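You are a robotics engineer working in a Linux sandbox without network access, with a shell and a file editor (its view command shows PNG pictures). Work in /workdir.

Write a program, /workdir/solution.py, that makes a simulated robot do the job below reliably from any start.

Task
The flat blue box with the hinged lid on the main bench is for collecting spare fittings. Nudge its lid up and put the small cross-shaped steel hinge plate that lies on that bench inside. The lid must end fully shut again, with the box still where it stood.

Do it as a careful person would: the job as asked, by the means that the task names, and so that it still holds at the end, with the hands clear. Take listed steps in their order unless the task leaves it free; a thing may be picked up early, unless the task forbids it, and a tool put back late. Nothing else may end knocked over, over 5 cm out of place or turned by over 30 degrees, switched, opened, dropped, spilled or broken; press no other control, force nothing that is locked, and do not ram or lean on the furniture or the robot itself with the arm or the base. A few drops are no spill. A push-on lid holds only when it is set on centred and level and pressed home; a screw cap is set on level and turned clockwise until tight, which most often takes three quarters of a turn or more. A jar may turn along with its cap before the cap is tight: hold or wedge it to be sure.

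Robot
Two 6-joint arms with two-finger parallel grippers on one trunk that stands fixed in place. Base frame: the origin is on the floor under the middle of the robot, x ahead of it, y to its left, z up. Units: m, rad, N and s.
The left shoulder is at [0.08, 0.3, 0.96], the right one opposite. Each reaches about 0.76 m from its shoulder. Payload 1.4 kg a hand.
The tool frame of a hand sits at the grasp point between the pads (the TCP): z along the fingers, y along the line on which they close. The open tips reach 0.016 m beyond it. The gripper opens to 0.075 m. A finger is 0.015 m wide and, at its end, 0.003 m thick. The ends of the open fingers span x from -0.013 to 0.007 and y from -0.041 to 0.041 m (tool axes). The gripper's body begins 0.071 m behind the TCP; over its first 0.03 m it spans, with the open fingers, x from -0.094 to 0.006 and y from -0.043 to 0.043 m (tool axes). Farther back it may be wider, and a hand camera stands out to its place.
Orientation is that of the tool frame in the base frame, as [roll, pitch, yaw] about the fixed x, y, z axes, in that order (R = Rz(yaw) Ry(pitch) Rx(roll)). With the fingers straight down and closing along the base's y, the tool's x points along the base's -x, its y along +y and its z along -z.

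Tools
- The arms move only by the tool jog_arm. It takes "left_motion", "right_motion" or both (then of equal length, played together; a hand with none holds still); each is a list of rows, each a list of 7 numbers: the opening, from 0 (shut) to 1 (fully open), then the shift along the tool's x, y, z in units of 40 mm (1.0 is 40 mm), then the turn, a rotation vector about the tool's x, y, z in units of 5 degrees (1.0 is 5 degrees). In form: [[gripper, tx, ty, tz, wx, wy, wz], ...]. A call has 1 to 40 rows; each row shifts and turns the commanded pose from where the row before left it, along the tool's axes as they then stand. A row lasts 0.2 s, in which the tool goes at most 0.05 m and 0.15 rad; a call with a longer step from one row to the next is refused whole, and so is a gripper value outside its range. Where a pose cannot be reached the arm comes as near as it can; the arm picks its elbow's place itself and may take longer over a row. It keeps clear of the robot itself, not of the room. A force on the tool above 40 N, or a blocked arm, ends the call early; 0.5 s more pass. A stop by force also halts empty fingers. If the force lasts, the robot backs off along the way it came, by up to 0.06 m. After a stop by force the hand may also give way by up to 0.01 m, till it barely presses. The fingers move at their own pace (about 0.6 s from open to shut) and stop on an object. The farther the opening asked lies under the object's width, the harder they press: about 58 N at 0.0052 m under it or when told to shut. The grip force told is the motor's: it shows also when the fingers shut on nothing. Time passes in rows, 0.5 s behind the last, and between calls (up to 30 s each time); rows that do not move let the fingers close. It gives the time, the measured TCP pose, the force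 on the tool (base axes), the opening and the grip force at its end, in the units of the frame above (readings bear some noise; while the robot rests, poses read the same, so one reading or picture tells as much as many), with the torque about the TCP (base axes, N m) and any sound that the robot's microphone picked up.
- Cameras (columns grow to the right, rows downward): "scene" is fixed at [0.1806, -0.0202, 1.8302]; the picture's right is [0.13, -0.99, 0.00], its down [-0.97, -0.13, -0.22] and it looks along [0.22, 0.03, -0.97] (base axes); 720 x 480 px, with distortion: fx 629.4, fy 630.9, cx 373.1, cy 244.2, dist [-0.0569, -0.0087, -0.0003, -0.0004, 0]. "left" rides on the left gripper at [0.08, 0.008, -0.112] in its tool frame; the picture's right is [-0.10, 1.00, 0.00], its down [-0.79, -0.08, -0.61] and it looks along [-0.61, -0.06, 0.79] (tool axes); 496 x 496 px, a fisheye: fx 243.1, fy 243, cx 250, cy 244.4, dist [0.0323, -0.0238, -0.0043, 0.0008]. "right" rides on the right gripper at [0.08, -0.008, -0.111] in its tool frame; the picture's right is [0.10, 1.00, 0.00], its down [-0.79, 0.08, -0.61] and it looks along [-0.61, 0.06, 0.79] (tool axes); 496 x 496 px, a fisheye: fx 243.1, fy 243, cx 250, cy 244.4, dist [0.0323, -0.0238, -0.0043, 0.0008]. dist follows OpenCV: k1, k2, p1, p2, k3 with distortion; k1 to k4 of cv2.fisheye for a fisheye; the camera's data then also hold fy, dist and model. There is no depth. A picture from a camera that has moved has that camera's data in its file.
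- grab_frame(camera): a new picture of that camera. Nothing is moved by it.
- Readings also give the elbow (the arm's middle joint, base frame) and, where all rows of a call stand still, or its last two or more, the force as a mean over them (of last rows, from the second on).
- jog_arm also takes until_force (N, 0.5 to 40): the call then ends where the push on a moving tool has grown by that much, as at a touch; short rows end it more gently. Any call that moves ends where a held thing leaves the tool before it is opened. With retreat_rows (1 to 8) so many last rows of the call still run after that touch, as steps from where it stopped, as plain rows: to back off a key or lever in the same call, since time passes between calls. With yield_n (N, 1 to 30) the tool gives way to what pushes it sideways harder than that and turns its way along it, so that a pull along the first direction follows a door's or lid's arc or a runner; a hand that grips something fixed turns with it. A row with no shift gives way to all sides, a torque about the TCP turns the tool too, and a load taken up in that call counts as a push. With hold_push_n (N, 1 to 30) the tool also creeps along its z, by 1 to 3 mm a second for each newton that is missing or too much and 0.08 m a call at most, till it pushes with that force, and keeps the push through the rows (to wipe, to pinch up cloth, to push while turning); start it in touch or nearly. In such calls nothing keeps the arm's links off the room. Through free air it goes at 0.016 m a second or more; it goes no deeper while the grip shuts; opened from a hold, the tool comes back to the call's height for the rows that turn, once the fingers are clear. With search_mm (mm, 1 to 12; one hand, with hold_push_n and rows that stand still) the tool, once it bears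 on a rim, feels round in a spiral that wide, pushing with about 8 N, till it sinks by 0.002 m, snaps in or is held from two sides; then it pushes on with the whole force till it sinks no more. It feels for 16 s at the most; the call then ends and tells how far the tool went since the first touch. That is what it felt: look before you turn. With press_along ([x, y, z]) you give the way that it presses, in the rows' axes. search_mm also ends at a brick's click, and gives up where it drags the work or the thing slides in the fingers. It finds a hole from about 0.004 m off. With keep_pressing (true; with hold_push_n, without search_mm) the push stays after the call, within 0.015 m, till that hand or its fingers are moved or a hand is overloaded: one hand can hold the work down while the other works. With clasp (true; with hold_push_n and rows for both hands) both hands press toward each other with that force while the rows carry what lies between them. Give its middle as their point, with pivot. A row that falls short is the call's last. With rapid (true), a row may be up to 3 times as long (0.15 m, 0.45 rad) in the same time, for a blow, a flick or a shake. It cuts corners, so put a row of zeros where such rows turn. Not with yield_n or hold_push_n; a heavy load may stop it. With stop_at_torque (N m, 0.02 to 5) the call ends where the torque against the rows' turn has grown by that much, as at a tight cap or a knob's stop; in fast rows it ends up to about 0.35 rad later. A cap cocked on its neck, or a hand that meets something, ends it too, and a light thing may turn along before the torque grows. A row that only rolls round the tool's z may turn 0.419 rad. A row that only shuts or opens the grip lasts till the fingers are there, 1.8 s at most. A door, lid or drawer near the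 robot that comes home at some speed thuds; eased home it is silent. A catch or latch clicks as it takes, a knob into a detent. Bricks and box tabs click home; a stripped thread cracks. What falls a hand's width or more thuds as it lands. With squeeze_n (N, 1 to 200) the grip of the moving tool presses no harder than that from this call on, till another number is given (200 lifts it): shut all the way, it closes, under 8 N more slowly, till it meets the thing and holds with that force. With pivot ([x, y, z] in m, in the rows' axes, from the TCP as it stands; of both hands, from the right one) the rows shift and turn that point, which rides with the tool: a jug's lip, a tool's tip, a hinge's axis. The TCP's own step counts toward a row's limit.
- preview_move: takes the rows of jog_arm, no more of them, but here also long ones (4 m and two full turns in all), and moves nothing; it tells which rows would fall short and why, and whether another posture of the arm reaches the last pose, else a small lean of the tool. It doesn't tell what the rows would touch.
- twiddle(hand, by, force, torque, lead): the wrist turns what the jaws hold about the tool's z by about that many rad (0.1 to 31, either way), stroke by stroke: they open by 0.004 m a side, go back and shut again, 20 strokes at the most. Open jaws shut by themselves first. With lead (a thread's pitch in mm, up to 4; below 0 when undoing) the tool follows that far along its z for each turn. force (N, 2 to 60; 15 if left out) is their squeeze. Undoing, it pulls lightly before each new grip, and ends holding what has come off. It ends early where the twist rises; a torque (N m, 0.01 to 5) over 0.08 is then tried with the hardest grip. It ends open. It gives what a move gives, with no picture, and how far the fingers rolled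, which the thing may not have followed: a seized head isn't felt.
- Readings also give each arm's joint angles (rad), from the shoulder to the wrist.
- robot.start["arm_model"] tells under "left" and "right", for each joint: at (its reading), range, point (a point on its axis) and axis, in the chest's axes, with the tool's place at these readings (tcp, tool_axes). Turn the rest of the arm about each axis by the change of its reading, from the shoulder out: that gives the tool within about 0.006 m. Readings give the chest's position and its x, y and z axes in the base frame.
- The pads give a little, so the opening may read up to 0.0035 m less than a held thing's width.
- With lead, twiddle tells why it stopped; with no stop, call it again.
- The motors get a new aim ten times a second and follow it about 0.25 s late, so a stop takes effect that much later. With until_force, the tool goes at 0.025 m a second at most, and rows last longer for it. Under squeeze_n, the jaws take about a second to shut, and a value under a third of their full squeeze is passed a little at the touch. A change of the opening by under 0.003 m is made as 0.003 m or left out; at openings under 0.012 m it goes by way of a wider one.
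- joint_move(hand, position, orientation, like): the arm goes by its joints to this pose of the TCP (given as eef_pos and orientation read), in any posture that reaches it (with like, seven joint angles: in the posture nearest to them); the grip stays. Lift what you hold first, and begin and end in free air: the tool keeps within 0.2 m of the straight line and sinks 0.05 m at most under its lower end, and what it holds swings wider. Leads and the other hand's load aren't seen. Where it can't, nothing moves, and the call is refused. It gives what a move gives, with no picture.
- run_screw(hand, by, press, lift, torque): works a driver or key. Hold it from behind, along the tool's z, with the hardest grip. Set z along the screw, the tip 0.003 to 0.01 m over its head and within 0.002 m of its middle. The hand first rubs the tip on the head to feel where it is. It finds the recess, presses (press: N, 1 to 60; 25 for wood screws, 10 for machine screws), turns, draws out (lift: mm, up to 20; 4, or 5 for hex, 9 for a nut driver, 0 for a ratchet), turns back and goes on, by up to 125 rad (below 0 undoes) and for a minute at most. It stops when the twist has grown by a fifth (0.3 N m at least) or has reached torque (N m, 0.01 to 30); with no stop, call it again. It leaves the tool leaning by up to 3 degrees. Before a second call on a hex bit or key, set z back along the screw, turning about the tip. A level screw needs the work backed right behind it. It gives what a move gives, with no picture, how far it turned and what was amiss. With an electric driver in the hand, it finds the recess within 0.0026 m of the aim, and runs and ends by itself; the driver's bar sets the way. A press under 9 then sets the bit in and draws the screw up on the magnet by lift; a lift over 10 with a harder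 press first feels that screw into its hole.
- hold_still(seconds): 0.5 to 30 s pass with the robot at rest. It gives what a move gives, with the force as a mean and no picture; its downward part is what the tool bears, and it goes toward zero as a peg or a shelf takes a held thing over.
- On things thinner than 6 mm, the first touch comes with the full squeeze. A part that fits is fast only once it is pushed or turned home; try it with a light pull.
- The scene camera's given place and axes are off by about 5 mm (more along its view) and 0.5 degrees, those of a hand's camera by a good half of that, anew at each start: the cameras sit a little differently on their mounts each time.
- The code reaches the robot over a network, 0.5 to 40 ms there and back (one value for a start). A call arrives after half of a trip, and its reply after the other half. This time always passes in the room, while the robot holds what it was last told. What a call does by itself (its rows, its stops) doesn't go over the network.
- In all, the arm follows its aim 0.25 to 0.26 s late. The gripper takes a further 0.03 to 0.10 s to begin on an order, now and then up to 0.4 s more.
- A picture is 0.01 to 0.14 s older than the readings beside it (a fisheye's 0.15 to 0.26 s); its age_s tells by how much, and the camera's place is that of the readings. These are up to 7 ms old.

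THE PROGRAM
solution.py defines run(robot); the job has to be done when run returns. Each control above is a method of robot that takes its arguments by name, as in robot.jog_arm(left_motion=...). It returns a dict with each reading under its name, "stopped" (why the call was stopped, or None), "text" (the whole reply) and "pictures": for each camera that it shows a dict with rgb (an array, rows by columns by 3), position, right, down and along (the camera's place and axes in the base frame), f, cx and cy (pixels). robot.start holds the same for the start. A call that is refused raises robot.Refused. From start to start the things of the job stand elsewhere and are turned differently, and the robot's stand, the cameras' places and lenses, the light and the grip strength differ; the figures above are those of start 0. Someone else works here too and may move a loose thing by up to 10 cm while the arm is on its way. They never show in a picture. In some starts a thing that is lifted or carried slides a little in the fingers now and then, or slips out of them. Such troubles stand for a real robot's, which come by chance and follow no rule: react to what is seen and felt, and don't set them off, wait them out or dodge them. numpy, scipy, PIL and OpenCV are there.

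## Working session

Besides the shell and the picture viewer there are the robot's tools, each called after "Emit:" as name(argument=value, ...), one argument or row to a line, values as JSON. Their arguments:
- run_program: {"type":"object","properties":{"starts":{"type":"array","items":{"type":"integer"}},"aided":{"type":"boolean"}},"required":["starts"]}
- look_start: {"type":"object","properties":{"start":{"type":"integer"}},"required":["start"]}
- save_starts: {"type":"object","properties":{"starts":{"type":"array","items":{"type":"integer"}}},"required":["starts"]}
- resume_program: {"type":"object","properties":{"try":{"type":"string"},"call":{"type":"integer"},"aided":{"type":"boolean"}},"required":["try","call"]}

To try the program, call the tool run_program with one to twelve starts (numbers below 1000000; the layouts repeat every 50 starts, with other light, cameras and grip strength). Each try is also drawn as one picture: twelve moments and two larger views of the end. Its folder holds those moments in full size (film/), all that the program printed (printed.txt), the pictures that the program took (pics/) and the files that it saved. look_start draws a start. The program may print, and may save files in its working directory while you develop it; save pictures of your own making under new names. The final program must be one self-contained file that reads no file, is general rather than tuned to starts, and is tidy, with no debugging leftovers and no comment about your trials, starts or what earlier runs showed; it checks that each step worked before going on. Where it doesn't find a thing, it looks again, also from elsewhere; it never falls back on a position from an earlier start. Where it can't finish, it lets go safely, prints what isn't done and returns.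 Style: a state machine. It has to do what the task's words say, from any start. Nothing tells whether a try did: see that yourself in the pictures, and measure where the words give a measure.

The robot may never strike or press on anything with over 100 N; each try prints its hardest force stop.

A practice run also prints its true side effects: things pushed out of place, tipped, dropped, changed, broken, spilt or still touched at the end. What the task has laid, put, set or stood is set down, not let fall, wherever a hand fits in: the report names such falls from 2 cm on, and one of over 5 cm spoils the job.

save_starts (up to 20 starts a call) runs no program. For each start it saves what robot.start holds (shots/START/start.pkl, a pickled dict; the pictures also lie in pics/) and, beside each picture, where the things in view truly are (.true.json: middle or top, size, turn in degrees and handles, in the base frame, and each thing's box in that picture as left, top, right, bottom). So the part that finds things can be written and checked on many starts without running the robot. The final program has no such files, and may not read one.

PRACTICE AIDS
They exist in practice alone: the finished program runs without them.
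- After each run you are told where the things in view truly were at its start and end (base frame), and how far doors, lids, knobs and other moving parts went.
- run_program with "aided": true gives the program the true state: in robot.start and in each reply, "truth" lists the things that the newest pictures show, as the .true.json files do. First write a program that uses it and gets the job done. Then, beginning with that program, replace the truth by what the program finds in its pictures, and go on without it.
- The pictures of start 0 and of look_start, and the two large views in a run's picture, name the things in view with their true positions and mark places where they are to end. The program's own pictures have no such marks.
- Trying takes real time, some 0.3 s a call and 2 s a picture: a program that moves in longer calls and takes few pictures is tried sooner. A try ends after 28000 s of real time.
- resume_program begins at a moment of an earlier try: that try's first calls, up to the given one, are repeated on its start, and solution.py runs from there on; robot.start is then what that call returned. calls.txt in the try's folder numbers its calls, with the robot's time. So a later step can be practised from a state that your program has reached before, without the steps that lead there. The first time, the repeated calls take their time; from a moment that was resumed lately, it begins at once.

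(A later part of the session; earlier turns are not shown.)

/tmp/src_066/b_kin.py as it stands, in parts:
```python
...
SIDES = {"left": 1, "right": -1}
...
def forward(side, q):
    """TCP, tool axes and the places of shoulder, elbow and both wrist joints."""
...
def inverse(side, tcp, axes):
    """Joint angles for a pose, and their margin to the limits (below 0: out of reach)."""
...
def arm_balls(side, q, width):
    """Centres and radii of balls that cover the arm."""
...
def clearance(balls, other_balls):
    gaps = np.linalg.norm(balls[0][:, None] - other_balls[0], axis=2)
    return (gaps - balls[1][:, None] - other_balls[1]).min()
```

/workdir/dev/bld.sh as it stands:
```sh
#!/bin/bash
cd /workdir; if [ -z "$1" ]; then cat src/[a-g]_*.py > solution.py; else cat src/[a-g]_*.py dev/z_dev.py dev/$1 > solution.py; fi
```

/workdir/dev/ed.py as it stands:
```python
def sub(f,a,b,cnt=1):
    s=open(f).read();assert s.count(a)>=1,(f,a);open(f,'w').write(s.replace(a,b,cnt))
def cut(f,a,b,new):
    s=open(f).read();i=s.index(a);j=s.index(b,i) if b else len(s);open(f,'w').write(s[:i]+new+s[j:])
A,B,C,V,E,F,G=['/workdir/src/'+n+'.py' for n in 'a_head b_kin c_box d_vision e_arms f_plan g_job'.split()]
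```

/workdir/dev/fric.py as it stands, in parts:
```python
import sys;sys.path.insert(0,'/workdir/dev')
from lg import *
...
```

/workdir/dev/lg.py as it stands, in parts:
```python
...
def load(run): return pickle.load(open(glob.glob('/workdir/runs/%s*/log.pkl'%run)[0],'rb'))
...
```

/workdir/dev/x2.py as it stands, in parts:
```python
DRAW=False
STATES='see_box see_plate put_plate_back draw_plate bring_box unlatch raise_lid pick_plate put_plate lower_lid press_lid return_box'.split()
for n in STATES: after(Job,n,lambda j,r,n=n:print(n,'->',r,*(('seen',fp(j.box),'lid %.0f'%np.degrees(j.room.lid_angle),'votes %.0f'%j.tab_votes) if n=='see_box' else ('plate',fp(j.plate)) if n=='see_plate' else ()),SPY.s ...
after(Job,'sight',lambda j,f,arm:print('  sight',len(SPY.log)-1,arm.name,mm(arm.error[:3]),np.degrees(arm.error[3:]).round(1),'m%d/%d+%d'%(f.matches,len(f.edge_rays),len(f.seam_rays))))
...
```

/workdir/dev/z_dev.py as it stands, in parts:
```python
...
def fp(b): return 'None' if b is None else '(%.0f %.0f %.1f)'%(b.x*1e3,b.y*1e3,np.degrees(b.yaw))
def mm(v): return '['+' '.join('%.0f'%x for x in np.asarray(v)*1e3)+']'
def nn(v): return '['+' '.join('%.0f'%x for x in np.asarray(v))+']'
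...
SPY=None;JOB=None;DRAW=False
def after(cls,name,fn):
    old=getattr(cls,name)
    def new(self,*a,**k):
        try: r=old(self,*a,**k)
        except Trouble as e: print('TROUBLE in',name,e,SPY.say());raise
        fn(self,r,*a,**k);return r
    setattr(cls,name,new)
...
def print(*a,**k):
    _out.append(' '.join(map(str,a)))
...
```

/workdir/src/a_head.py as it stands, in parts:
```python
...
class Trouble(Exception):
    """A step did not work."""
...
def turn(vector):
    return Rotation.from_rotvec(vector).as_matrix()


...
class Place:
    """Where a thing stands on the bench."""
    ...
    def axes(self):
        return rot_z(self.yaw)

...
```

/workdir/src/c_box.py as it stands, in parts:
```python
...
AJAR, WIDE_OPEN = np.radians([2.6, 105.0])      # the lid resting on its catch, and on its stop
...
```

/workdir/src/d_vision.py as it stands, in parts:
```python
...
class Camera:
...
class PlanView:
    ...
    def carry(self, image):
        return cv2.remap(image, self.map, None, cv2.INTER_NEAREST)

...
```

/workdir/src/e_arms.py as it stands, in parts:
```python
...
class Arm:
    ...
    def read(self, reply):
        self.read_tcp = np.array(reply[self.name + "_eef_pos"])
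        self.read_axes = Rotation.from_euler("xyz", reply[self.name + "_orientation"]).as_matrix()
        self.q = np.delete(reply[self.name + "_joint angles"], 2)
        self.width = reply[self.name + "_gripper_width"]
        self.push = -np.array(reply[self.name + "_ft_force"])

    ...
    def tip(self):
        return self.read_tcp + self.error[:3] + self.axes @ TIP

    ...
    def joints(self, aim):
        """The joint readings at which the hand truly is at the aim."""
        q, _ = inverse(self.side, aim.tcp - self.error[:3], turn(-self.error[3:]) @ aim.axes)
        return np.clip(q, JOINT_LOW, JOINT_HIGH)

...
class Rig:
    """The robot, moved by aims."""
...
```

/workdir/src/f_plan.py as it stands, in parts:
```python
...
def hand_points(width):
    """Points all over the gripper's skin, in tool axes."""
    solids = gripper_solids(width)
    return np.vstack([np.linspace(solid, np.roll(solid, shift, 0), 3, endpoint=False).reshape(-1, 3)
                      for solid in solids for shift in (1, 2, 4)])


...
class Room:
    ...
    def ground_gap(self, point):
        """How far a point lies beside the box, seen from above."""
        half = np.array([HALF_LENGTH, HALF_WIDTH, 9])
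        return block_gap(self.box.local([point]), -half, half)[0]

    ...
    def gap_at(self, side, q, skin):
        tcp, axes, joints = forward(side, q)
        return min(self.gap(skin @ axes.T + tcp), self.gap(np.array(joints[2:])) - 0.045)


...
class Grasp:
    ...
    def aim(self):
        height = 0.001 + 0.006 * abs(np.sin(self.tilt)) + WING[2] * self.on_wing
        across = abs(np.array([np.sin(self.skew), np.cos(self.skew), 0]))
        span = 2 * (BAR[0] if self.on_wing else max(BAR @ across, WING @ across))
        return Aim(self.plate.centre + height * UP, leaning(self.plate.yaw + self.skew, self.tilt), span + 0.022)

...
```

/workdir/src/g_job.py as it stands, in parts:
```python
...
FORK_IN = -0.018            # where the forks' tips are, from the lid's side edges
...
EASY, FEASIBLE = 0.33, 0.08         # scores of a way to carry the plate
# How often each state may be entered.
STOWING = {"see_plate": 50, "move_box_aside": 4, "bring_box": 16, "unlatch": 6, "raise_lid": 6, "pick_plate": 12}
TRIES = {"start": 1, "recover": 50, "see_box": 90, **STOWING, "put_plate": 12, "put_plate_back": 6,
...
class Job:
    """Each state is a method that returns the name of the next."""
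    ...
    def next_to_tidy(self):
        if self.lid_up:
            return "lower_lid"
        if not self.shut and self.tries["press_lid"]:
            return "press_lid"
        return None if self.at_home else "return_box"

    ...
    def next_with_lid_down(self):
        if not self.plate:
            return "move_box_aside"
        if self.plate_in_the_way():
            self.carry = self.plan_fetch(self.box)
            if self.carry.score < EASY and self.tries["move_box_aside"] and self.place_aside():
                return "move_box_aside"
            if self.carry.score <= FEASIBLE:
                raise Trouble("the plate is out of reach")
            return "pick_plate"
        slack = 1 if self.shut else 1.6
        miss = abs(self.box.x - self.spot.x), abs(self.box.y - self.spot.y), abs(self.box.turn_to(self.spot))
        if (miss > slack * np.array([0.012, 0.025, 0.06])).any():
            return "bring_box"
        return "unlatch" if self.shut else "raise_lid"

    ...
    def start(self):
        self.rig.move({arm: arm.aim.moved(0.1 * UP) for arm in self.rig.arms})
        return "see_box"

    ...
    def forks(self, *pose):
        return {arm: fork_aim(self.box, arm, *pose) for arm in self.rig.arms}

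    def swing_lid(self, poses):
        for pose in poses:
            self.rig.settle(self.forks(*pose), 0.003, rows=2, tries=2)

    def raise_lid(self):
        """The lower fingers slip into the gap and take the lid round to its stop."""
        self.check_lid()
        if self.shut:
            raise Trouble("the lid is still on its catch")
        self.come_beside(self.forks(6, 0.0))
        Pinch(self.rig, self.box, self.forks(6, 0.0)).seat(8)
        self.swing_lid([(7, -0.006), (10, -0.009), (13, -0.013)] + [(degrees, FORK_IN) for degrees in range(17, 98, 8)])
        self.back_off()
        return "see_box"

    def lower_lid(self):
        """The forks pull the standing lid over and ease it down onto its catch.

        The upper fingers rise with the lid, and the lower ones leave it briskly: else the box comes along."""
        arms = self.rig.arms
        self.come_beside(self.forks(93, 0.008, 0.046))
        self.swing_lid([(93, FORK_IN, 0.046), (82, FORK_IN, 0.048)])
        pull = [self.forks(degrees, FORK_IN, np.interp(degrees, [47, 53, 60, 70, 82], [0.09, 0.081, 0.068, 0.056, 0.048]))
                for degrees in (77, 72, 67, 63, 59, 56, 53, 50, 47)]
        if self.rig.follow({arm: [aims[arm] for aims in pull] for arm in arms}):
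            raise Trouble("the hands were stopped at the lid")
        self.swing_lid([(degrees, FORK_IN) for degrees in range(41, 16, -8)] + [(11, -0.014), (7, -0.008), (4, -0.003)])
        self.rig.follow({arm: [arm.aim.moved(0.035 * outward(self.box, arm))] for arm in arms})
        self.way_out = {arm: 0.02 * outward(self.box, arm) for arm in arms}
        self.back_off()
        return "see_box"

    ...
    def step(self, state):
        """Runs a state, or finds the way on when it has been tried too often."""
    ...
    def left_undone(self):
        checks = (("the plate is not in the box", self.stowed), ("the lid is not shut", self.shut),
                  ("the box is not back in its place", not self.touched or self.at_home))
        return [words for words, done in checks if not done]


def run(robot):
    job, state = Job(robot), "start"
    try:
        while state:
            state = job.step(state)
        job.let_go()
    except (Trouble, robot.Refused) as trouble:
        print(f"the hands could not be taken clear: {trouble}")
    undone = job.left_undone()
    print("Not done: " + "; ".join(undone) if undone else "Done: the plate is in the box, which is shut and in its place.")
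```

```bash
cd /workdir; cat > /tmp/e4.py <<'E'
import sys;sys.path.insert(0,'/workdir/dev')
from ed import *
sub(G,'''            if self.carry.score <= FEASIBLE:
                raise Trouble("the plate is out of reach")
            return "pick_plate"
''','''            if self.carry.grasp:
                return "pick_plate"
            print("the plate is out of reach")
            self.given_up = True
            return self.next_to_tidy()
''')
sub(G,'''        self.swing_lid([(7, -0.006), (10, -0.009), (13, -0.013)] + [(degrees, FORK_IN) for degrees in range(17, 98, 8)])
''','''        self.swing_lid([(7, -0.006), (10, -0.009), (13, -0.013)])
        self.swing_lid([(degrees, FORK_IN) for degrees in range(17, 98, 8)])
''')
sub(G,'''        pull = [self.forks(degrees, FORK_IN, np.interp(degrees, [47, 53, 60, 70, 82], [0.09, 0.081, 0.068, 0.056, 0.048]))
                for degrees in (77, 72, 67, 63, 59, 56, 53, 50, 47)]
''','''        pull = [self.forks(degrees, FORK_IN, radius) for degrees, radius in (
            (77, 0.051), (72, 0.055), (67, 0.06), (63, 0.064), (59, 0.07), (55, 0.077), (51, 0.084), (47, 0.09))]
''')
sub(G,'''    print("Not done: " + "; ".join(undone) if undone else "Done: the plate is in the box, which is shut and in its place.")''','''    if undone:
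        print("Not done: " + "; ".join(undone))
    else:
        print("Done: the plate is in the box, which is shut and stands where it stood.")
''')
X='/workdir/dev/x2.py'
sub(X,"draw_plate ","move_box_aside ")
sub(X,"('plate',fp(j.plate)) if n","('plate',fp(j.plate),fc(j.carry) if r=='pick_plate' else '') if n")
open(X,'a').write('''
def fc(c): return 's%.2f %s sk%.0f t%.0f>%.0f'%(c.score,c.grasp.arm.name[0],np.degrees(c.grasp.skew),np.degrees(c.grasp.tilt),np.degrees(np.arccos(-c.put.axes[2,2])))
after(Job,'touch_down',lambda j,m,arm,aim,f:print('  touch',len(SPY.log)-1,mm(m),'push',nn(arm.push),'w%.0f'%(arm.width*1e3)))
_ps=plan_slide
def plan_slide(arms,start,end):
    e,b=_ps(arms,start,end);print('  slide',fp(start),'->',fp(e),*['%s%s t%.0f'%(a.name[0],mm(s[:2]),np.degrees(np.arccos(-x[2,2]))) for a,(s,x) in b.items()]);return e,b
CAP=850
_st2=Job.step
def _step2(j,state):
    if SPY.t>CAP: print('CAPPED');return None
    return _st2(j,state)
Job.step=_step2
''')
E
python /tmp/e4.py; awk 'length>120{print FILENAME": "FNR}' src/*.py; dev/bld.sh x2.py
cat > dev/dry3.py <<'E'
"""kinematic dry run with a perfect world: python dev/dry3.py LAYOUT..."""
import sys,pickle,json,os,time,glob
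exec(''.join(open(f).read() for f in sorted(glob.glob('/workdir/src/[a-g]_*.py'))))
LAY=json.load(open('/workdir/dev/lay.json'))
class Fake:
    class Refused(Exception): pass
    def __init__(s,n):
        s.start=pickle.load(open(f'/workdir/shots/{n}/start.pkl','rb'));l=LAY[n];s.box=Place(*l['box']);s.plate=Place(*l['plate']);s.edge=l['edge'];s.lid=0.;s.inside=False
        s.o=dict(s.start);s.P={h:(np.array(s.o[h+'_eef_pos']),Rotation.from_euler('xyz',s.o[h+'_orientation']).as_matrix()) for h in SIDES};s.k=0;s.worst=9;s.gap=9;s.room=9;s.where=''
    def jog_arm(s,**k):
        s.k+=1;o=dict(s.o);n=max(len(k.get(h+'_motion',[])) for h in SIDES);assert n<=40
        for i in range(n):
            for h,sd in SIDES.items():
                rows=k.get(h+'_motion')
                if not rows: continue
                assert len(rows)==n;r=rows[i];p,R=s.P[h]
                assert np.linalg.norm(r[1:4])*.04<=.0501 and np.linalg.norm(r[4:])*np.radians(5)<=.1501 and 0<=r[0]<=1,r
                s.P[h]=(p+R@np.array(r[1:4])*.04,R@turn(np.array(r[4:])*np.radians(5)));o[h+'_gripper_width']=max(r[0]*.075,.03 if s.job.trail and s.job.carry.grasp.arm.name==h else 0)
            if s.free:
                Q={h:inverse(sd,*s.P[h])[0] for h,sd in SIDES.items()}
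                s.gap=min(s.gap,clearance(*[arm_balls(sd,Q[h],o[h+'_gripper_width']) for h,sd in SIDES.items()]))
                g=min(s.job.room.gap_at(sd,Q[h],hand_points(round(o[h+'_gripper_width'],3))) for h,sd in SIDES.items())
                if g<s.room: s.room,s.where=g,s.state
        for arm in s.job.rig.arms:
            h=arm.name;q=arm.joints(arm.aim);p,R,_=forward(arm.side,q)
            o[h+'_eef_pos']=list(p);o[h+'_orientation']=list(Rotation.from_matrix(R).as_euler('xyz'));o[h+'_joint angles']=list(np.insert(q,2,0))
        o['time_s']+=.5+.2*n;o['stopped']=None;o['text']='I heard a click';s.o=o;return o
    def hold_still(s,**k): return s.o
    def joint_move(s,**k): return s.o
    def grab_frame(s,camera): return {'pictures':s.start['pictures'],'text':'','stopped':None}
class FF:
    def __init__(s): s.lid_angle=F.lid if F.lid>.1 else 0.;s.b=F.box
    def place(s): return s.b
    def tab_votes(s): return 20
    def gap_height(s): return .001 if F.lid==0 else .006
find_box=lambda *a,**k:FF();find_bench_edge=lambda *a:F.edge;find_plate=lambda *a:(F.plate,0 if F.inside else .9);plate_in_box=lambda *a:float(F.inside)
def sight(j,arm): arm.error=arm.error+1e-9;return FF()
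Job.sight=sight;Job.sight_plate=lambda *a:None;Rig.scene_camera=lambda r:CAM;Rig.hand_camera=lambda *a:CAM
def wrapf(name,before=None,aft=None):
    old=getattr(Job,name)
    def new(j,*a,**k):
        before and before(j);r=old(j,*a,**k);aft and aft(j,*a);return r
    setattr(Job,name,new)
wrapf('travel',lambda j:setattr(F,'free',True),lambda j,*a:setattr(F,'free',False))
wrapf('slide',None,lambda j,*a:setattr(F,'box',j.box))
for n,v in(('unlatch',AJAR),('raise_lid',WIDE_OPEN),('lower_lid',AJAR)): wrapf(n,None,lambda j,v=v:setattr(F,'lid',v))
wrapf('press_lid',lambda j:setattr(F,'lid',0.))
def sd(j,aim): F.plate=Place(*aim.tip[:2],F.plate.yaw+.3);F.inside=j.room.ground_gap(aim.tip)<0
wrapf('set_down',None,sd)
for n in (range(int(sys.argv[1][1:]),50,2) if sys.argv[1][0]=='p' else map(int,sys.argv[1:])):
    F=Fake(n);CAM=Camera(F.start['pictures']['scene']);F.free=False;j=F.job=Job(F);st='start';t=time.time();S=[]
    while st:
        F.state=st;st=j.step(st)
        if st and st[:3]!='see': S.append(dict(move_box_aside='A',bring_box='b',return_box='r',pick_plate='P',put_plate='p',unlatch='U',raise_lid='R',lower_lid='L',press_lid='S').get(st,st))
    print(n,''.join(S),j.left_undone(),'calls',F.k,'t %.0f armgap %.3f room %.3f %s cpu %.1f'%(F.o['time_s'],F.gap,F.room,F.where,time.time()-t),flush=True)
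E
(python dev/dry3.py p0 > /tmp/p0.txt &  python dev/dry3.py p1 > /tmp/p1.txt; wait); cat /tmp/p0.txt /tmp/p1.txt | sort -n
```

```text
0 PpbbbbURPpLSrrrr [] calls 202 t 334 armgap 0.038 room 0.014 see_box cpu 12.9
1 bbURPpLSrr [] calls 141 t 229 armgap 0.050 room 0.014 see_box cpu 8.7
2 APpbbbbURPpLSrrrr [] calls 210 t 348 armgap 0.038 room 0.014 see_box cpu 15.6
3 PpbbbURPpLSrrr [] calls 172 t 285 armgap 0.038 room 0.014 see_box cpu 14.0
4 bbbURPpLSrrr [] calls 151 t 254 armgap 0.038 room 0.014 see_box cpu 10.8
5 bbbURPpLSrrr [] calls 155 t 264 armgap 0.038 room 0.014 see_box cpu 11.9
6 bbbbURPpLSrrrr [] calls 175 t 296 armgap 0.038 room 0.016 see_box cpu 13.4
7 bbURPpLSrr [] calls 135 t 221 armgap 0.054 room 0.014 see_box cpu 7.1
8 PpbbbURPpLSrrr [] calls 178 t 289 armgap 0.038 room 0.014 see_box cpu 9.9
9 PpbbbbbURPpLSrrrrr [] calls 212 t 356 armgap 0.054 room 0.016 see_box cpu 13.4
10 bbbURPpLSrrr [] calls 159 t 265 armgap 0.038 room 0.014 see_box cpu 9.0
11 PpbbURPpLSrr [] calls 156 t 245 armgap 0.038 room 0.014 see_box cpu 8.4
12 PpbbURPpLSrr [] calls 168 t 264 armgap 0.038 room 0.014 see_box cpu 8.4
13 PpbbURPpLSrr [] calls 158 t 248 armgap 0.038 room 0.014 see_box cpu 10.2
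14 PpbbbbURPpLSrrrr [] calls 202 t 329 armgap 0.038 room 0.014 see_box cpu 13.5
15 PpbbURPpLSrrr [] calls 172 t 267 armgap 0.038 room 0.014 see_box cpu 9.0
16 bbURPpLSrr [] calls 135 t 221 armgap 0.054 room 0.014 see_box cpu 7.5
17 APpbURPpLSr [] calls 148 t 232 armgap 0.038 room 0.014 see_box cpu 10.4
18 PpbbURPpLSrr [] calls 158 t 249 armgap 0.038 room 0.014 see_box cpu 8.6
19 bbbURPpLSrrr [] calls 161 t 269 armgap 0.038 room 0.014 see_box cpu 10.8
20 bbbbURPpLSrrrr [] calls 173 t 293 armgap 0.038 room 0.014 see_box cpu 10.9
21 PpbbbURPpLSrrr [] calls 172 t 284 armgap 0.038 room 0.014 see_box cpu 10.3
22 PpbURPpLSr [] calls 136 t 211 armgap 0.054 room 0.014 see_box cpu 7.2
23 bbbbURPpLSrrrr [] calls 179 t 305 armgap 0.037 room 0.014 see_box cpu 10.8
24 bURPpLSr [] calls 119 t 186 armgap 0.038 room 0.014 see_box cpu 6.4
25 PpbbbbURPpLSrrrr [] calls 202 t 331 armgap 0.038 room 0.014 see_box cpu 11.5
26 PpbbbbURPpLSrrrrr [] calls 206 t 341 armgap 0.051 room 0.015 see_box cpu 10.6
27 PpbbbURPpLSrrr [] calls 176 t 285 armgap 0.038 room 0.014 see_box cpu 10.4
28 PpbbURPpLSrr [] calls 162 t 255 armgap 0.038 room 0.014 see_box cpu 7.8
29 bbURPpLSrr [] calls 141 t 227 armgap 0.038 room 0.014 see_box cpu 8.0
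30 PpbbbURPpLSrrrr [] calls 192 t 309 armgap 0.054 room 0.014 see_box cpu 12.5
31 PpbbbURPpLSrrr [] calls 174 t 286 armgap 0.038 room 0.014 see_box cpu 9.5
32 bbURPpLSrr [] calls 133 t 215 armgap 0.038 room 0.014 see_box cpu 8.2
33 bURPpLSr [] calls 121 t 191 armgap 0.054 room 0.014 see_box cpu 4.9
34 PpbURPpLSrr [] calls 153 t 234 armgap 0.048 room 0.014 see_box cpu 6.2
35 bbURPpLSrr [] calls 131 t 215 armgap 0.054 room 0.014 see_box cpu 6.7
36 bURPpLSr [] calls 117 t 183 armgap 0.038 room 0.016 see_box cpu 6.3
37 PpbbbURPpLSrrr [] calls 180 t 290 armgap 0.038 room 0.015 see_box cpu 9.3
38 bbbURPpLSrrr [] calls 155 t 259 armgap 0.038 room 0.015 see_box cpu 8.8
39 bbURPpLSrrr [] calls 147 t 242 armgap 0.053 room 0.015 see_box cpu 8.0
40 bbURPpLSrrr [] calls 145 t 241 armgap 0.038 room 0.014 see_box cpu 8.3
41 PpbbURPpLSrr [] calls 158 t 248 armgap 0.038 room 0.014 see_box cpu 8.2
42 PpbbbbURPpLSrrrr [] calls 202 t 331 armgap 0.038 room 0.014 see_box cpu 12.9
43 bbURPpLSrr [] calls 141 t 228 armgap 0.038 room 0.014 see_box cpu 6.7
44 bbbbURPpLSrrrr [] calls 169 t 291 armgap 0.038 room 0.014 see_box cpu 9.6
45 PpbbbURPpLSrrr [] calls 182 t 299 armgap 0.038 room 0.014 see_box cpu 9.1
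46 PpbbbbURPpLSrrrr [] calls 190 t 317 armgap 0.038 room 0.014 see_box cpu 11.3
47 bbURPpLSrr [] calls 133 t 215 armgap 0.038 room 0.014 see_box cpu 6.3
48 PpbbbURPpLSrrr [] calls 176 t 288 armgap 0.038 room 0.014 see_box cpu 8.9
49 PpbbbURPpLSrrrr [] calls 187 t 305 armgap 0.038 room 0.014 see_box cpu 10.4
```

```bash
cd /workdir; cp -r src /tmp/src_067; dev/bld.sh x2.py
```

```text
(no output)
```

Emit:
run_program(
  starts=[322,372,17,30,2,9,34,26,45,0,13,49],
  aided=true,
)

```text
start 322: the program ran to its end; ended at 340 s after 287 calls; force stops 0; side effects: none; picture: runs/067_start322/film.png
truly, at the start (base frame, m): hinge plate middle [0.598, 0.165, 0.884], turned 180.0 degrees; round knob middle [0.635, -0.258, 0.892], turned 90.0 degrees; lunch box middle [0.536, -0.06, 0.901], turned -97.0 degrees; lunch box lid middle [0.533, -0.06, 0.947], turned to -0.0 degrees (shut 0.0, open 105.0); freshly glued block middle [0.51, 0.69, 0.905], turned -88.0 degrees; filled trim board middle [0.8, -0.35, 0.889], turned -88.0 degrees; freshly glued block middle [0.57, 0.69, 0.905], turned -90.0 degrees; dark pine sample middle [0.675, 0.64, 0.89], turned -87.0 degrees; mitred return piece middle [0.77, -0.55, 0.889], turned -90.0 degrees
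truly, at the end (base frame, m): freshly glued block middle [0.51, 0.69, 0.905], turned -88.0 degrees; freshly glued block middle [0.57, 0.69, 0.905], turned -90.0 degrees; freshly filled sample board middle [0.55, -0.73, 0.889], turned -93.0 degrees; round knob middle [0.635, -0.258, 0.892], turned 90.0 degrees; dark pine sample middle [0.675, 0.64, 0.89], turned -87.0 degrees
truly, parts that move: lunch box lid turns from 0 (shut) to 105 (open) degrees: -0 at the start, -0 to 105 on the way, -0 at the end; left runner screw slides from 0 (shut) to 14 (open) mm: 0 at the start, 0 to 0 on the way, 0 at the end; right runner screw slides from 0 (shut) to 14 (open) mm: 14 at the start, 14 to 14 on the way, 14 at the end; middle runner screw slides from 0 (shut) to 14 (open) mm: 0 at the start, 0 to 0 on the way, 0 at the end; glue gun switch turns from -25 (shut) to 25 (open) degrees: -25 at the start, -25 to -25 on the way, -25 at the end; cordless drill chuck turns from 0 (shut) to 360 (open) degrees: 0 at the start, 0 to 0 on the way, 0 at the end; glue gun trigger slides from 0 (shut) to 9 (open) mm: -0 at the start, -0 to -0 on the way, -0 at the end
Done: the plate is in the box, which is shut and stands where it stood / end #287 t340  cpu 19

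start 372: the program ran to its end; ended at 349 s after 295 calls; force stops 1, the hardest at 40 N; side effects: none; picture: runs/067_start372/film.png
truly, at the start (base frame, m): hinge plate middle [0.598, 0.165, 0.884], turned 180.0 degrees; round knob middle [0.635, -0.258, 0.892], turned 90.0 degrees; lunch box middle [0.536, -0.06, 0.901], turned -97.0 degrees; lunch box lid middle [0.533, -0.06, 0.947], turned to -0.0 degrees (shut 0.0, open 105.0); filled trim board middle [0.8, -0.35, 0.889], turned -88.0 degrees; freshly glued block middle [0.51, 0.69, 0.905], turned -88.0 degrees; freshly glued block middle [0.57, 0.69, 0.905], turned -90.0 degrees; dark pine sample middle [0.675, 0.64, 0.89], turned -87.0 degrees; mitred return piece middle [0.77, -0.55, 0.889], turned -90.0 degrees; right runner screw middle [0.84, 0.24, 0.896], slid to 0.014 (shut 0.0, open 0.014)
truly, at the end (base frame, m): freshly glued block middle [0.51, 0.69, 0.905], turned -88.0 degrees; freshly filled sample board middle [0.55, -0.73, 0.889], turned -93.0 degrees; round knob middle [0.635, -0.258, 0.892], turned 90.0 degrees
truly, parts that move: lunch box lid turns from 0 (shut) to 105 (open) degrees: -0 at the start, -0 to 105 on the way, -0 at the end; right runner screw slides from 0 (shut) to 14 (open) mm: 14 at the start, 14 to 14 on the way, 14 at the end; left runner screw slides from 0 (shut) to 14 (open) mm: 0 at the start, 0 to 0 on the way, 0 at the end; cordless drill chuck turns from 0 (shut) to 360 (open) degrees: 0 at the start, 0 to 0 on the way, 0 at the end; middle runner screw slides from 0 (shut) to 14 (open) mm: 0 at the start, 0 to 0 on the way, 0 at the end; cordless screwdriver chuck turns from 0 (shut) to 360 (open) degrees: -0 at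 the start, -0 to -0 on the way, -0 at the end; glue gun switch turns from -25 (shut) to 25 (open) degrees: -25 at the start, -25 to -25 on the way, -25 at the end; glue gun trigger slides from 0 (shut) to 9 (open) mm: -0 at the start, -0 to -0 on the way, -0 at the end
pick_plate: the plate is no longer where it was / !! 249 stopped in row 3 (right hand): the force on the tool passed its / Done: the plate is in the box, which is shut and stands where it stood / end #295 t349  cpu 21

start 17: the program ran to its end; ended at 355 s after 291 calls; force stops 0; side effects: none; picture: runs/067_start17/film.png
truly, at the start (base frame, m): hinge plate middle [0.662, 0.085, 0.884], turned -28.0 degrees; round knob middle [0.585, -0.425, 0.892], turned 90.0 degrees; lunch box middle [0.533, -0.053, 0.901], turned -83.0 degrees; lunch box lid middle [0.53, -0.053, 0.947], turned to -0.0 degrees (shut 0.0, open 105.0); freshly glued block middle [0.46, 0.69, 0.905], turned -88.0 degrees; filled trim board middle [0.75, -0.35, 0.889], turned -88.0 degrees; freshly glued block middle [0.52, 0.69, 0.905], turned -90.0 degrees
truly, at the end (base frame, m): round knob middle [0.585, -0.425, 0.892], turned 90.0 degrees; freshly glued block middle [0.52, 0.69, 0.905], turned -90.0 degrees; freshly filled sample board middle [0.5, -0.73, 0.889], turned -93.0 degrees; dark pine sample middle [0.625, 0.64, 0.89], turned -87.0 degrees; mitred return piece middle [0.72, -0.55, 0.889], turned -90.0 degrees
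truly, parts that move: lunch box lid turns from 0 (shut) to 105 (open) degrees: -0 at the start, -0 to 105 on the way, -0 at the end; middle runner screw slides from 0 (shut) to 14 (open) mm: 0 at the start, 0 to 0 on the way, 0 at the end; right runner screw slides from 0 (shut) to 14 (open) mm: 14 at the start, 14 to 14 on the way, 14 at the end; left runner screw slides from 0 (shut) to 14 (open) mm: 0 at the start, 0 to 0 on the way, 0 at the end; cordless drill chuck turns from 0 (shut) to 360 (open) degrees: 0 at the start, 0 to 0 on the way, 0 at the end; cordless screwdriver chuck turns from 0 (shut) to 360 (open) degrees: -0 at the start, -0 to -0 on the way, -0 at the end; vice jaw slides from 0 (shut) to 24 (open) mm: -0 at the start, -0 to -0 on the way, -0 at the end; glue gun switch turns from -25 (shut) to 25 (open) degrees: -25 at the start, -25 to -25 on the way, -25 at the end
Done: the plate is in the box, which is shut and stands where it stood / end #291 t355  cpu 24

start 30: the program ran to its end; ended at 345 s after 287 calls; force stops 0; side effects: lunch box was pushed out of place; lunch box lid was changed; picture: runs/067_start30/film.png
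truly, at the start (base frame, m): hinge plate middle [0.637, 0.011, 0.884], turned -146.0 degrees; lunch box top [0.527, -0.262, 0.884], turned -21.0 degrees; lunch box middle [0.527, -0.262, 0.901], turned -21.0 degrees; lunch box lid middle [0.526, -0.264, 0.947], turned to -0.0 degrees (shut 0.0, open 105.0); freshly glued block middle [0.51, 0.59, 0.905], turned -88.0 degrees; freshly glued block middle [0.57, 0.59, 0.905], turned -90.0 degrees; dark pine sample middle [0.675, 0.54, 0.89], turned -87.0 degrees; round knob middle [0.635, -0.485, 0.892], turned 90.0 degrees; pale pine sample middle [0.75, 0.53, 0.89], turned -90.0 degrees
truly, at the end (base frame, m): hinge plate middle [0.503, -0.009, 0.888], turned -106.0 degrees; lunch box top [0.518, -0.011, 0.884], turned -92.0 degrees; freshly glued block middle [0.51, 0.59, 0.905], turned -88.0 degrees; freshly glued block middle [0.57, 0.59, 0.905], turned -90.0 degrees; round knob middle [0.635, -0.485, 0.892], turned 90.0 degrees; dark pine sample middle [0.675, 0.54, 0.89], turned -87.0 degrees
truly, parts that move: lunch box lid turns from 0 (shut) to 105 (open) degrees: -0 at the start, -0 to 105 on the way, 105 at the end; right runner screw slides from 0 (shut) to 14 (open) mm: 14 at the start, 14 to 14 on the way, 14 at the end; middle runner screw slides from 0 (shut) to 14 (open) mm: 0 at the start, 0 to 0 on the way, 0 at the end; vice handle turns from 0 (shut) to 1440 (open) degrees: -0 at the start, -0 to -0 on the way, -0 at the end; vice jaw slides from 0 (shut) to 24 (open) mm: -0 at the start, -0 to -0 on the way, -0 at the end; left runner screw slides from 0 (shut) to 14 (open) mm: 0 at the start, 0 to 0 on the way, 0 at the end; cordless drill chuck turns from 0 (shut) to 360 (open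) degrees: 0 at the start, 0 to 0 on the way, 0 at the end; cordless screwdriver chuck turns from 0 (shut) to 360 (open) degrees: -0 at the start, -0 to -0 on the way, -0 at the end
lower_lid: the right hand's camera doesn't find the box where it was / lower_lid: the right hand's camera doesn't find the box where it was / lower_lid: the right hand's camera doesn't find the box where it was / lower_lid: the right hand's camera doesn't find the box where it was / lower_lid: the right hand's camera doesn't find the box where it was / Not done: the lid is not shut; the box is not back in its place / end #287 t345  plate [0.503, -0.009, 0.888] t0 cpu 30

start 2: the program ran to its end; ended at 645 s after 490 calls; force stops 0; side effects: none; picture: runs/067_start2/film.png
truly, at the start (base frame, m): hinge plate middle [0.631, 0.097, 0.884], turned 79.0 degrees; round knob middle [0.585, -0.3, 0.892], turned 90.0 degrees; freshly glued block middle [0.46, 0.59, 0.905], turned -88.0 degrees; freshly glued block middle [0.52, 0.59, 0.905], turned -90.0 degrees; lunch box middle [0.583, -0.06, 0.901], turned 100.0 degrees; lunch box lid middle [0.586, -0.06, 0.947], turned to -0.0 degrees (shut 0.0, open 105.0); dark pine sample middle [0.625, 0.54, 0.89], turned -87.0 degrees
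truly, at the end (base frame, m): hinge plate middle [0.428, 0.224, 0.884], turned 79.0 degrees; lunch box top [0.583, -0.059, 0.884], turned 101.0 degrees; round knob middle [0.585, -0.3, 0.892], turned 90.0 degrees; freshly filled sample board middle [0.5, -0.83, 0.889], turned -93.0 degrees
truly, parts that move: lunch box lid turns from 0 (shut) to 105 (open) degrees: -0 at the start, -0 to 0.1 on the way, -0 at the end; right runner screw slides from 0 (shut) to 14 (open) mm: 14 at the start, 14 to 14 on the way, 14 at the end; middle runner screw slides from 0 (shut) to 14 (open) mm: 0 at the start, 0 to 0 on the way, 0 at the end; glue gun switch turns from -25 (shut) to 25 (open) degrees: -25 at the start, -25 to -25 on the way, -25 at the end; glue gun trigger slides from 0 (shut) to 9 (open) mm: -0 at the start, -0 to -0 on the way, -0 at the end; cordless drill chuck turns from 0 (shut) to 360 (open) degrees: 0 at the start, 0 to 0 on the way, 0 at the end; cordless screwdriver chuck turns from 0 (shut) to 360 (open) degrees: -0 at the start, -0 to -0 on the way, -0 at the end; left runner screw slides from 0 (shut) to 14 (open) mm: 0 at the start, 0 to 0 on the way, 0 at the end
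raise_lid: the lid is still on its catch / raise_lid: the lid is still on its catch / raise_lid: the lid is still on its catch / raise_lid: the lid is still on its catch / raise_lid: the lid is still on its catch / raise_lid: the lid is still on its catch / Not done: the plate is not in the box / end #490 t645  plate [0.428, 0.224, 0.884] t0 cpu 57

start 9: the program ran to its end; ended at 483 s after 382 calls; force stops 0; side effects: none; picture: runs/067_start9/film.png
truly, at the start (base frame, m): hinge plate middle [0.594, 0.16, 0.884], turned 85.0 degrees; round knob middle [0.635, -0.26, 0.892], turned 90.0 degrees; lunch box middle [0.61, -0.032, 0.901], turned 90.0 degrees; lunch box lid middle [0.613, -0.032, 0.947], turned to -0.0 degrees (shut 0.0, open 105.0); freshly glued block middle [0.51, 0.64, 0.905], turned -88.0 degrees; freshly glued block middle [0.57, 0.64, 0.905], turned -90.0 degrees; dark pine sample middle [0.675, 0.59, 0.89], turned -87.0 degrees; filled trim board middle [0.8, -0.4, 0.889], turned -88.0 degrees; middle runner screw middle [0.84, 0.3, 0.91], slid to 0.0 (shut 0.0, open 0.014)
truly, at the end (base frame, m): hinge plate middle [0.619, -0.055, 0.888], turned -100.0 degrees; lunch box top [0.608, -0.031, 0.884], turned 92.0 degrees; freshly filled sample board middle [0.55, -0.78, 0.889], turned -93.0 degrees; dark pine sample middle [0.675, 0.59, 0.89], turned -87.0 degrees; round knob middle [0.635, -0.26, 0.892], turned 90.0 degrees
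truly, parts that move: lunch box lid turns from 0 (shut) to 105 (open) degrees: -0 at the start, -0 to 105 on the way, -0 at the end; middle runner screw slides from 0 (shut) to 14 (open) mm: 0 at the start, 0 to 0 on the way, 0 at the end; right runner screw slides from 0 (shut) to 14 (open) mm: 14 at the start, 14 to 14 on the way, 14 at the end; left runner screw slides from 0 (shut) to 14 (open) mm: 0 at the start, 0 to 0 on the way, 0 at the end; vice jaw slides from 0 (shut) to 24 (open) mm: -0 at the start, -0 to -0 on the way, -0 at the end; vice handle turns from 0 (shut) to 1440 (open) degrees: -0 at the start, -0 to -0 on the way, -0 at the end
bring_box: the tab is on the other side / Done: the plate is in the box, which is shut and stands where it stood / end #382 t483  cpu 30

start 34: the program ran to its end; ended at 162 s after 116 calls; force stops 1, the hardest at 40 N; side effects: none; picture: runs/067_start34/film.png
truly, at the start (base frame, m): hinge plate middle [0.512, 0.073, 0.884], turned 42.0 degrees; round knob middle [0.635, -0.42, 0.892], turned 90.0 degrees; lunch box middle [0.649, 0.06, 0.901], turned -85.0 degrees; lunch box lid middle [0.646, 0.06, 0.947], turned to -0.0 degrees (shut 0.0, open 105.0); freshly glued block middle [0.51, 0.69, 0.905], turned -88.0 degrees; filled trim board middle [0.8, -0.35, 0.889], turned -88.0 degrees; freshly glued block middle [0.57, 0.69, 0.905], turned -90.0 degrees; dark pine sample middle [0.675, 0.64, 0.89], turned -87.0 degrees; mitred return piece middle [0.77, -0.55, 0.889], turned -90.0 degrees; middle runner screw middle [0.84, 0.35, 0.91], slid to 0.0 (shut 0.0, open 0.014); right runner screw middle [0.84, 0.24, 0.896], slid to 0.014 (shut 0.0, open 0.014)
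truly, at the end (base frame, m): hinge plate middle [0.508, 0.219, 0.884], turned 80.0 degrees; freshly glued block middle [0.51, 0.69, 0.905], turned -88.0 degrees; round knob middle [0.635, -0.42, 0.892], turned 90.0 degrees; freshly glued block middle [0.57, 0.69, 0.905], turned -90.0 degrees; freshly filled sample board middle [0.55, -0.73, 0.889], turned -93.0 degrees; dark pine sample middle [0.675, 0.64, 0.89], turned -87.0 degrees
truly, parts that move: lunch box lid turns from 0 (shut) to 105 (open) degrees: -0 at the start, -0 to -0 on the way, -0 at the end; middle runner screw slides from 0 (shut) to 14 (open) mm: 0 at the start, 0 to 0 on the way, 0 at the end; right runner screw slides from 0 (shut) to 14 (open) mm: 14 at the start, 14 to 14 on the way, 14 at the end; left runner screw slides from 0 (shut) to 14 (open) mm: 0 at the start, 0 to 0 on the way, 0 at the end; cordless drill chuck turns from 0 (shut) to 360 (open) degrees: 0 at the start, 0 to 0 on the way, 0 at the end; cordless screwdriver chuck turns from 0 (shut) to 360 (open) degrees: -0 at the start, -0 to -0 on the way, -0 at the end
he box is out of reach / bring_box: the box is out of reach / bring_box: the box is out of reach / bring_box: the box is out of reach / bring_box: the box is out of reach / bring_box: the box is out of reach / bring_box: the box is out of reach / bring_box: the box is out of reach / bring_box: the box is out of reach / bring_box: the box is out of reach / bring_box: the box is out of reach / bring_box: the box is out of reach / return_box: the box is out of reach / return_box: the box is out of reach / Not done: the plate is not in the box / end #116 t144  plate [0.508, 0.219, 0.884] t0 cpu 30

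start 26: the program ran to its end; ended at 523 s after 417 calls; force stops 0; side effects: none; picture: runs/067_start26/film.png
truly, at the start (base frame, m): hinge plate middle [0.504, 0.151, 0.884], turned 91.0 degrees; lunch box top [0.624, -0.073, 0.884], turned 55.0 degrees; round knob middle [0.675, -0.35, 0.892], turned 90.0 degrees; lunch box middle [0.624, -0.073, 0.901], turned 55.0 degrees; lunch box lid middle [0.626, -0.075, 0.947], turned to -0.0 degrees (shut 0.0, open 105.0); freshly glued block middle [0.51, 0.69, 0.905], turned -88.0 degrees; filled trim board middle [0.8, -0.35, 0.889], turned -88.0 degrees; freshly glued block middle [0.57, 0.69, 0.905], turned -90.0 degrees; dark pine sample middle [0.675, 0.64, 0.89], turned -87.0 degrees; mitred return piece middle [0.77, -0.55, 0.889], turned -90.0 degrees; middle runner screw middle [0.84, 0.35, 0.91], slid to 0.0 (shut 0.0, open 0.014); right runner screw middle [0.84, 0.24, 0.896], slid to 0.014 (shut 0.0, open 0.014)
truly, at the end (base frame, m): hinge plate middle [0.631, -0.083, 0.888], turned -135.0 degrees; freshly filled sample board middle [0.55, -0.73, 0.889], turned -93.0 degrees; round knob middle [0.675, -0.35, 0.892], turned 90.0 degrees; dark pine sample middle [0.675, 0.64, 0.89], turned -87.0 degrees
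truly, parts that move: lunch box lid turns from 0 (shut) to 105 (open) degrees: -0 at the start, -0 to 105 on the way, -0 at the end; middle runner screw slides from 0 (shut) to 14 (open) mm: 0 at the start, 0 to 0 on the way, 0 at the end; right runner screw slides from 0 (shut) to 14 (open) mm: 14 at the start, 14 to 14 on the way, 14 at the end; left runner screw slides from 0 (shut) to 14 (open) mm: 0 at the start, 0 to 0 on the way, 0 at the end; cordless drill chuck turns from 0 (shut) to 360 (open) degrees: 0 at the start, 0 to 0 on the way, 0 at the end; glue gun trigger slides from 0 (shut) to 9 (open) mm: -0 at the start, -0 to -0 on the way, -0 at the end; glue gun switch turns from -25 (shut) to 25 (open) degrees: -25 at the start, -25 to -25 on the way, -25 at the end
pick_plate: the plate is no longer where it was / return_box: the box is out of reach / return_box: the box is out of reach / return_box: the box is out of reach / return_box: the box is out of reach / return_box: the box is out of reach / return_box: the box is out of reach / return_box: the box is out of reach / Not done: the box is not back in its place / end #417 t521  cpu 34

start 45: the program ran to its end; ended at 619 s after 488 calls; force stops 0; side effects: none; picture: runs/067_start45/film.png
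truly, at the start (base frame, m): hinge plate middle [0.474, -0.08, 0.884], turned -53.0 degrees; lunch box top [0.508, -0.207, 0.884], turned -175.0 degrees; round knob middle [0.453, -0.45, 0.892], turned 90.0 degrees; lunch box middle [0.508, -0.207, 0.901], turned -175.0 degrees; lunch box lid middle [0.508, -0.204, 0.947], turned to -0.0 degrees (shut 0.0, open 105.0); freshly glued block middle [0.41, 0.59, 0.905], turned -88.0 degrees; freshly glued block middle [0.47, 0.59, 0.905], turned -90.0 degrees; dark pine sample middle [0.575, 0.54, 0.89], turned -87.0 degrees; pale pine sample middle [0.65, 0.53, 0.89], turned -90.0 degrees; filled trim board middle [0.7, -0.45, 0.889], turned -88.0 degrees; middle runner screw middle [0.74, 0.25, 0.91], slid to 0.0 (shut 0.0, open 0.014); left runner screw middle [0.74, 0.36, 0.91], slid to 0.0 (shut 0.0, open 0.014)
truly, at the end (base frame, m): round knob middle [0.453, -0.45, 0.892], turned 90.0 degrees; lunch box lid middle [0.512, -0.207, 0.947], turned to -0.0 degrees (shut 0.0, open 105.0); lunch box middle [0.512, -0.209, 0.901], turned -172.0 degrees; freshly filled sample board middle [0.45, -0.83, 0.889], turned -93.0 degrees; filled trim board middle [0.7, -0.45, 0.889], turned -88.0 degrees; mitred return piece middle [0.67, -0.65, 0.889], turned -90.0 degrees
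truly, parts that move: lunch box lid turns from 0 (shut) to 105 (open) degrees: -0 at the start, -0 to 105 on the way, -0 at the end; middle runner screw slides from 0 (shut) to 14 (open) mm: 0 at the start, 0 to 0 on the way, 0 at the end; left runner screw slides from 0 (shut) to 14 (open) mm: 0 at the start, 0 to 0 on the way, 0 at the end; right runner screw slides from 0 (shut) to 14 (open) mm: 14 at the start, 14 to 14 on the way, 14 at the end; glue gun trigger slides from 0 (shut) to 9 (open) mm: -0 at the start, -0 to -0 on the way, -0 at the end; glue gun switch turns from -25 (shut) to 25 (open) degrees: -25 at the start, -25 to -25 on the way, -25 at the end; vice jaw slides from 0 (shut) to 24 (open) mm: -0 at the start, -0 to -0 on the way, -0 at the end; vice handle turns from 0 (shut) to 1440 (open) degrees: -0 at the start, -0 to -0 on the way, -0 at the end
!! 57 stopped in row 5 (left hand): the arm was blocked (hand on somet / !! 74 stopped in row 3 (left hand): the arm was blocked (hand on somet / !! 117 stopped in row 4 (left hand): the arm was blocked (hand on some / !! 139 stopped in row 2 (left hand): the arm was blocked (hand on some / !! 320 None ['left hand out of reach, approached as far as the arm can / Done: the plate is in the box, which is shut and stands where it stood / end #488 t619 true (512 -209 8.0) lid -0.0 tilt 0 cpu 42

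start 0: the program ran to its end; ended at 512 s after 408 calls; force stops 0; side effects: none; picture: runs/067_start0/film.png
truly, at the start (base frame, m): hinge plate middle [0.419, 0.068, 0.884], turned -69.0 degrees; lunch box middle [0.491, -0.146, 0.901], turned 99.0 degrees; lunch box lid middle [0.494, -0.146, 0.947], turned to -0.0 degrees (shut 0.0, open 105.0); round knob middle [0.585, -0.408, 0.892], turned 90.0 degrees; freshly glued block middle [0.46, 0.59, 0.905], turned -88.0 degrees; freshly glued block middle [0.52, 0.59, 0.905], turned -90.0 degrees; dark pine sample middle [0.625, 0.54, 0.89], turned -87.0 degrees
truly, at the end (base frame, m): freshly glued block middle [0.46, 0.59, 0.905], turned -88.0 degrees; freshly glued block middle [0.52, 0.59, 0.905], turned -90.0 degrees; round knob middle [0.585, -0.408, 0.892], turned 90.0 degrees; lunch box lid middle [0.496, -0.144, 0.947], turned to -0.0 degrees (shut 0.0, open 105.0); dark pine sample middle [0.625, 0.54, 0.89], turned -87.0 degrees; lunch box middle [0.494, -0.145, 0.902], turned 98.0 degrees; pale pine sample middle [0.7, 0.53, 0.89], turned -90.0 degrees
truly, parts that move: lunch box lid turns from 0 (shut) to 105 (open) degrees: -0 at the start, -0 to 105 on the way, -0 at the end; middle runner screw slides from 0 (shut) to 14 (open) mm: 0 at the start, 0 to 0 on the way, 0 at the end; right runner screw slides from 0 (shut) to 14 (open) mm: 14 at the start, 14 to 14 on the way, 14 at the end; vice handle turns from 0 (shut) to 1440 (open) degrees: -0 at the start, -0 to -0 on the way, -0 at the end; vice jaw slides from 0 (shut) to 24 (open) mm: -0 at the start, -0 to -0 on the way, -0 at the end; left runner screw slides from 0 (shut) to 14 (open) mm: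 0 at the start, 0 to 0 on the way, 0 at the end; cordless screwdriver chuck turns from 0 (shut) to 360 (open) degrees: -0 at the start, -0 to -0 on the way, -0 at the end; cordless drill chuck turns from 0 (shut) to 360 (open) degrees: 0 at the start, 0 to 0 on the way, 0 at the end
Done: the plate is in the box, which is shut and stands where it stood / end #408 t512 true (494 -145 -82.5) lid -0.0 tilt 0 cpu 32

start 13: the program ran to its end; ended at 398 s after 334 calls; force stops 0; side effects: none; picture: runs/067_start13/film.png
truly, at the start (base frame, m): hinge plate middle [0.504, 0.07, 0.884], turned -40.0 degrees; lunch box top [0.467, -0.135, 0.884], turned -114.0 degrees; lunch box middle [0.467, -0.135, 0.901], turned -114.0 degrees; lunch box lid middle [0.465, -0.134, 0.947], turned to -0.0 degrees (shut 0.0, open 105.0); freshly glued block middle [0.46, 0.59, 0.905], turned -88.0 degrees; round knob middle [0.585, -0.514, 0.892], turned 90.0 degrees; freshly glued block middle [0.52, 0.59, 0.905], turned -90.0 degrees; dark pine sample middle [0.625, 0.54, 0.89], turned -87.0 degrees
truly, at the end (base frame, m): freshly glued block middle [0.46, 0.59, 0.905], turned -88.0 degrees; freshly glued block middle [0.52, 0.59, 0.905], turned -90.0 degrees; round knob middle [0.585, -0.514, 0.892], turned 90.0 degrees; dark pine sample middle [0.625, 0.54, 0.89], turned -87.0 degrees; lunch box lid middle [0.466, -0.133, 0.947], turned to -0.0 degrees (shut 0.0, open 105.0); lunch box middle [0.468, -0.134, 0.902], turned -115.0 degrees; pale pine sample middle [0.7, 0.53, 0.89], turned -90.0 degrees; freshly filled sample board middle [0.5, -0.83, 0.889], turned -93.0 degrees
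truly, parts that move: lunch box lid turns from 0 (shut) to 105 (open) degrees: -0 at the start, -0 to 105 on the way, -0 at the end; middle runner screw slides from 0 (shut) to 14 (open) mm: 0 at the start, 0 to 0 on the way, 0 at the end; right runner screw slides from 0 (shut) to 14 (open) mm: 14 at the start, 14 to 14 on the way, 14 at the end; left runner screw slides from 0 (shut) to 14 (open) mm: 0 at the start, 0 to 0 on the way, 0 at the end; vice handle turns from 0 (shut) to 1440 (open) degrees: -0 at the start, -0 to -0 on the way, -0 at the end; vice jaw slides from 0 (shut) to 24 (open) mm: -0 at the start, -0 to -0 on the way, -0 at the end; cordless drill chuck turns from 0 (shut) to 360 (open) degrees: 0 at the start, 0 to 0 on the way, 0 at the end; cordless screwdriver chuck turns from 0 (shut) to 360 (open) degrees: -0 at the start, -0 to -0 on the way, -0 at the end
pick_plate: the plate is no longer where it was / Done: the plate is in the box, which is shut and stands where it stood / end #334 t398 true (468 -134 65.2) lid -0.0 tilt 0 cpu 26

start 49: the program ran to its end; ended at 770 s after 611 calls; force stops 0; side effects: none; picture: runs/067_start49/film.png
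truly, at the start (base frame, m): hinge plate middle [0.481, 0.031, 0.884], turned -177.0 degrees; lunch box top [0.58, -0.149, 0.884], turned -161.0 degrees; round knob middle [0.493, -0.45, 0.892], turned 90.0 degrees; lunch box middle [0.58, -0.149, 0.901], turned -161.0 degrees; lunch box lid middle [0.579, -0.146, 0.947], turned to -0.0 degrees (shut 0.0, open 105.0); freshly glued block middle [0.46, 0.59, 0.905], turned -88.0 degrees; freshly glued block middle [0.52, 0.59, 0.905], turned -90.0 degrees; dark pine sample middle [0.625, 0.54, 0.89], turned -87.0 degrees
truly, at the end (base frame, m): round knob middle [0.493, -0.45, 0.892], turned 90.0 degrees; freshly glued block middle [0.46, 0.59, 0.905], turned -88.0 degrees; freshly glued block middle [0.52, 0.59, 0.905], turned -90.0 degrees; dark pine sample middle [0.625, 0.54, 0.89], turned -87.0 degrees; vice handle middle [0.345, 0.8, 0.875], turned to -0.0 degrees (shut 0.0, open 1440.0); vice jaw middle [0.441, 0.8, 0.959], slid to -0.0 (shut 0.0, open 0.024); freshly filled sample board middle [0.5, -0.83, 0.889], turned -93.0 degrees; lunch box lid middle [0.58, -0.146, 0.947], turned to -0.0 degrees (shut 0.0, open 105.0); pale pine sample middle [0.7, 0.53, 0.89], turned -90.0 degrees; lunch box middle [0.582, -0.148, 0.902], turned -155.0 degrees
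truly, parts that move: lunch box lid turns from 0 (shut) to 105 (open) degrees: -0 at the start, -0 to 105 on the way, -0 at the end; vice handle turns from 0 (shut) to 1440 (open) degrees: -0 at the start, -0 to -0 on the way, -0 at the end; vice jaw slides from 0 (shut) to 24 (open) mm: -0 at the start, -0 to -0 on the way, -0 at the end; left runner screw slides from 0 (shut) to 14 (open) mm: 0 at the start, 0 to 0 on the way, 0 at the end; glue gun switch turns from -25 (shut) to 25 (open) degrees: -25 at the start, -25 to -25 on the way, -25 at the end; glue gun trigger slides from 0 (shut) to 9 (open) mm: -0 at the start, -0 to -0 on the way, -0 at the end; cordless drill chuck turns from 0 (shut) to 360 (open) degrees: 0 at the start, 0 to 0 on the way, 0 at the end; sander paddle switch slides from 0 (shut) to 5 (open) mm: -0 at the start, -0 to -0 on the way, -0 at the end
!! 206 stopped in row 4 (left hand): the held thing left the tool; the / put_plate: a hand was stopped (stopped in row 4 (left hand): the held  / Not done: the box is not back in its place / end #611 t770 true (582 -148 25.5) lid -0.0 tilt 0 cpu 44
```

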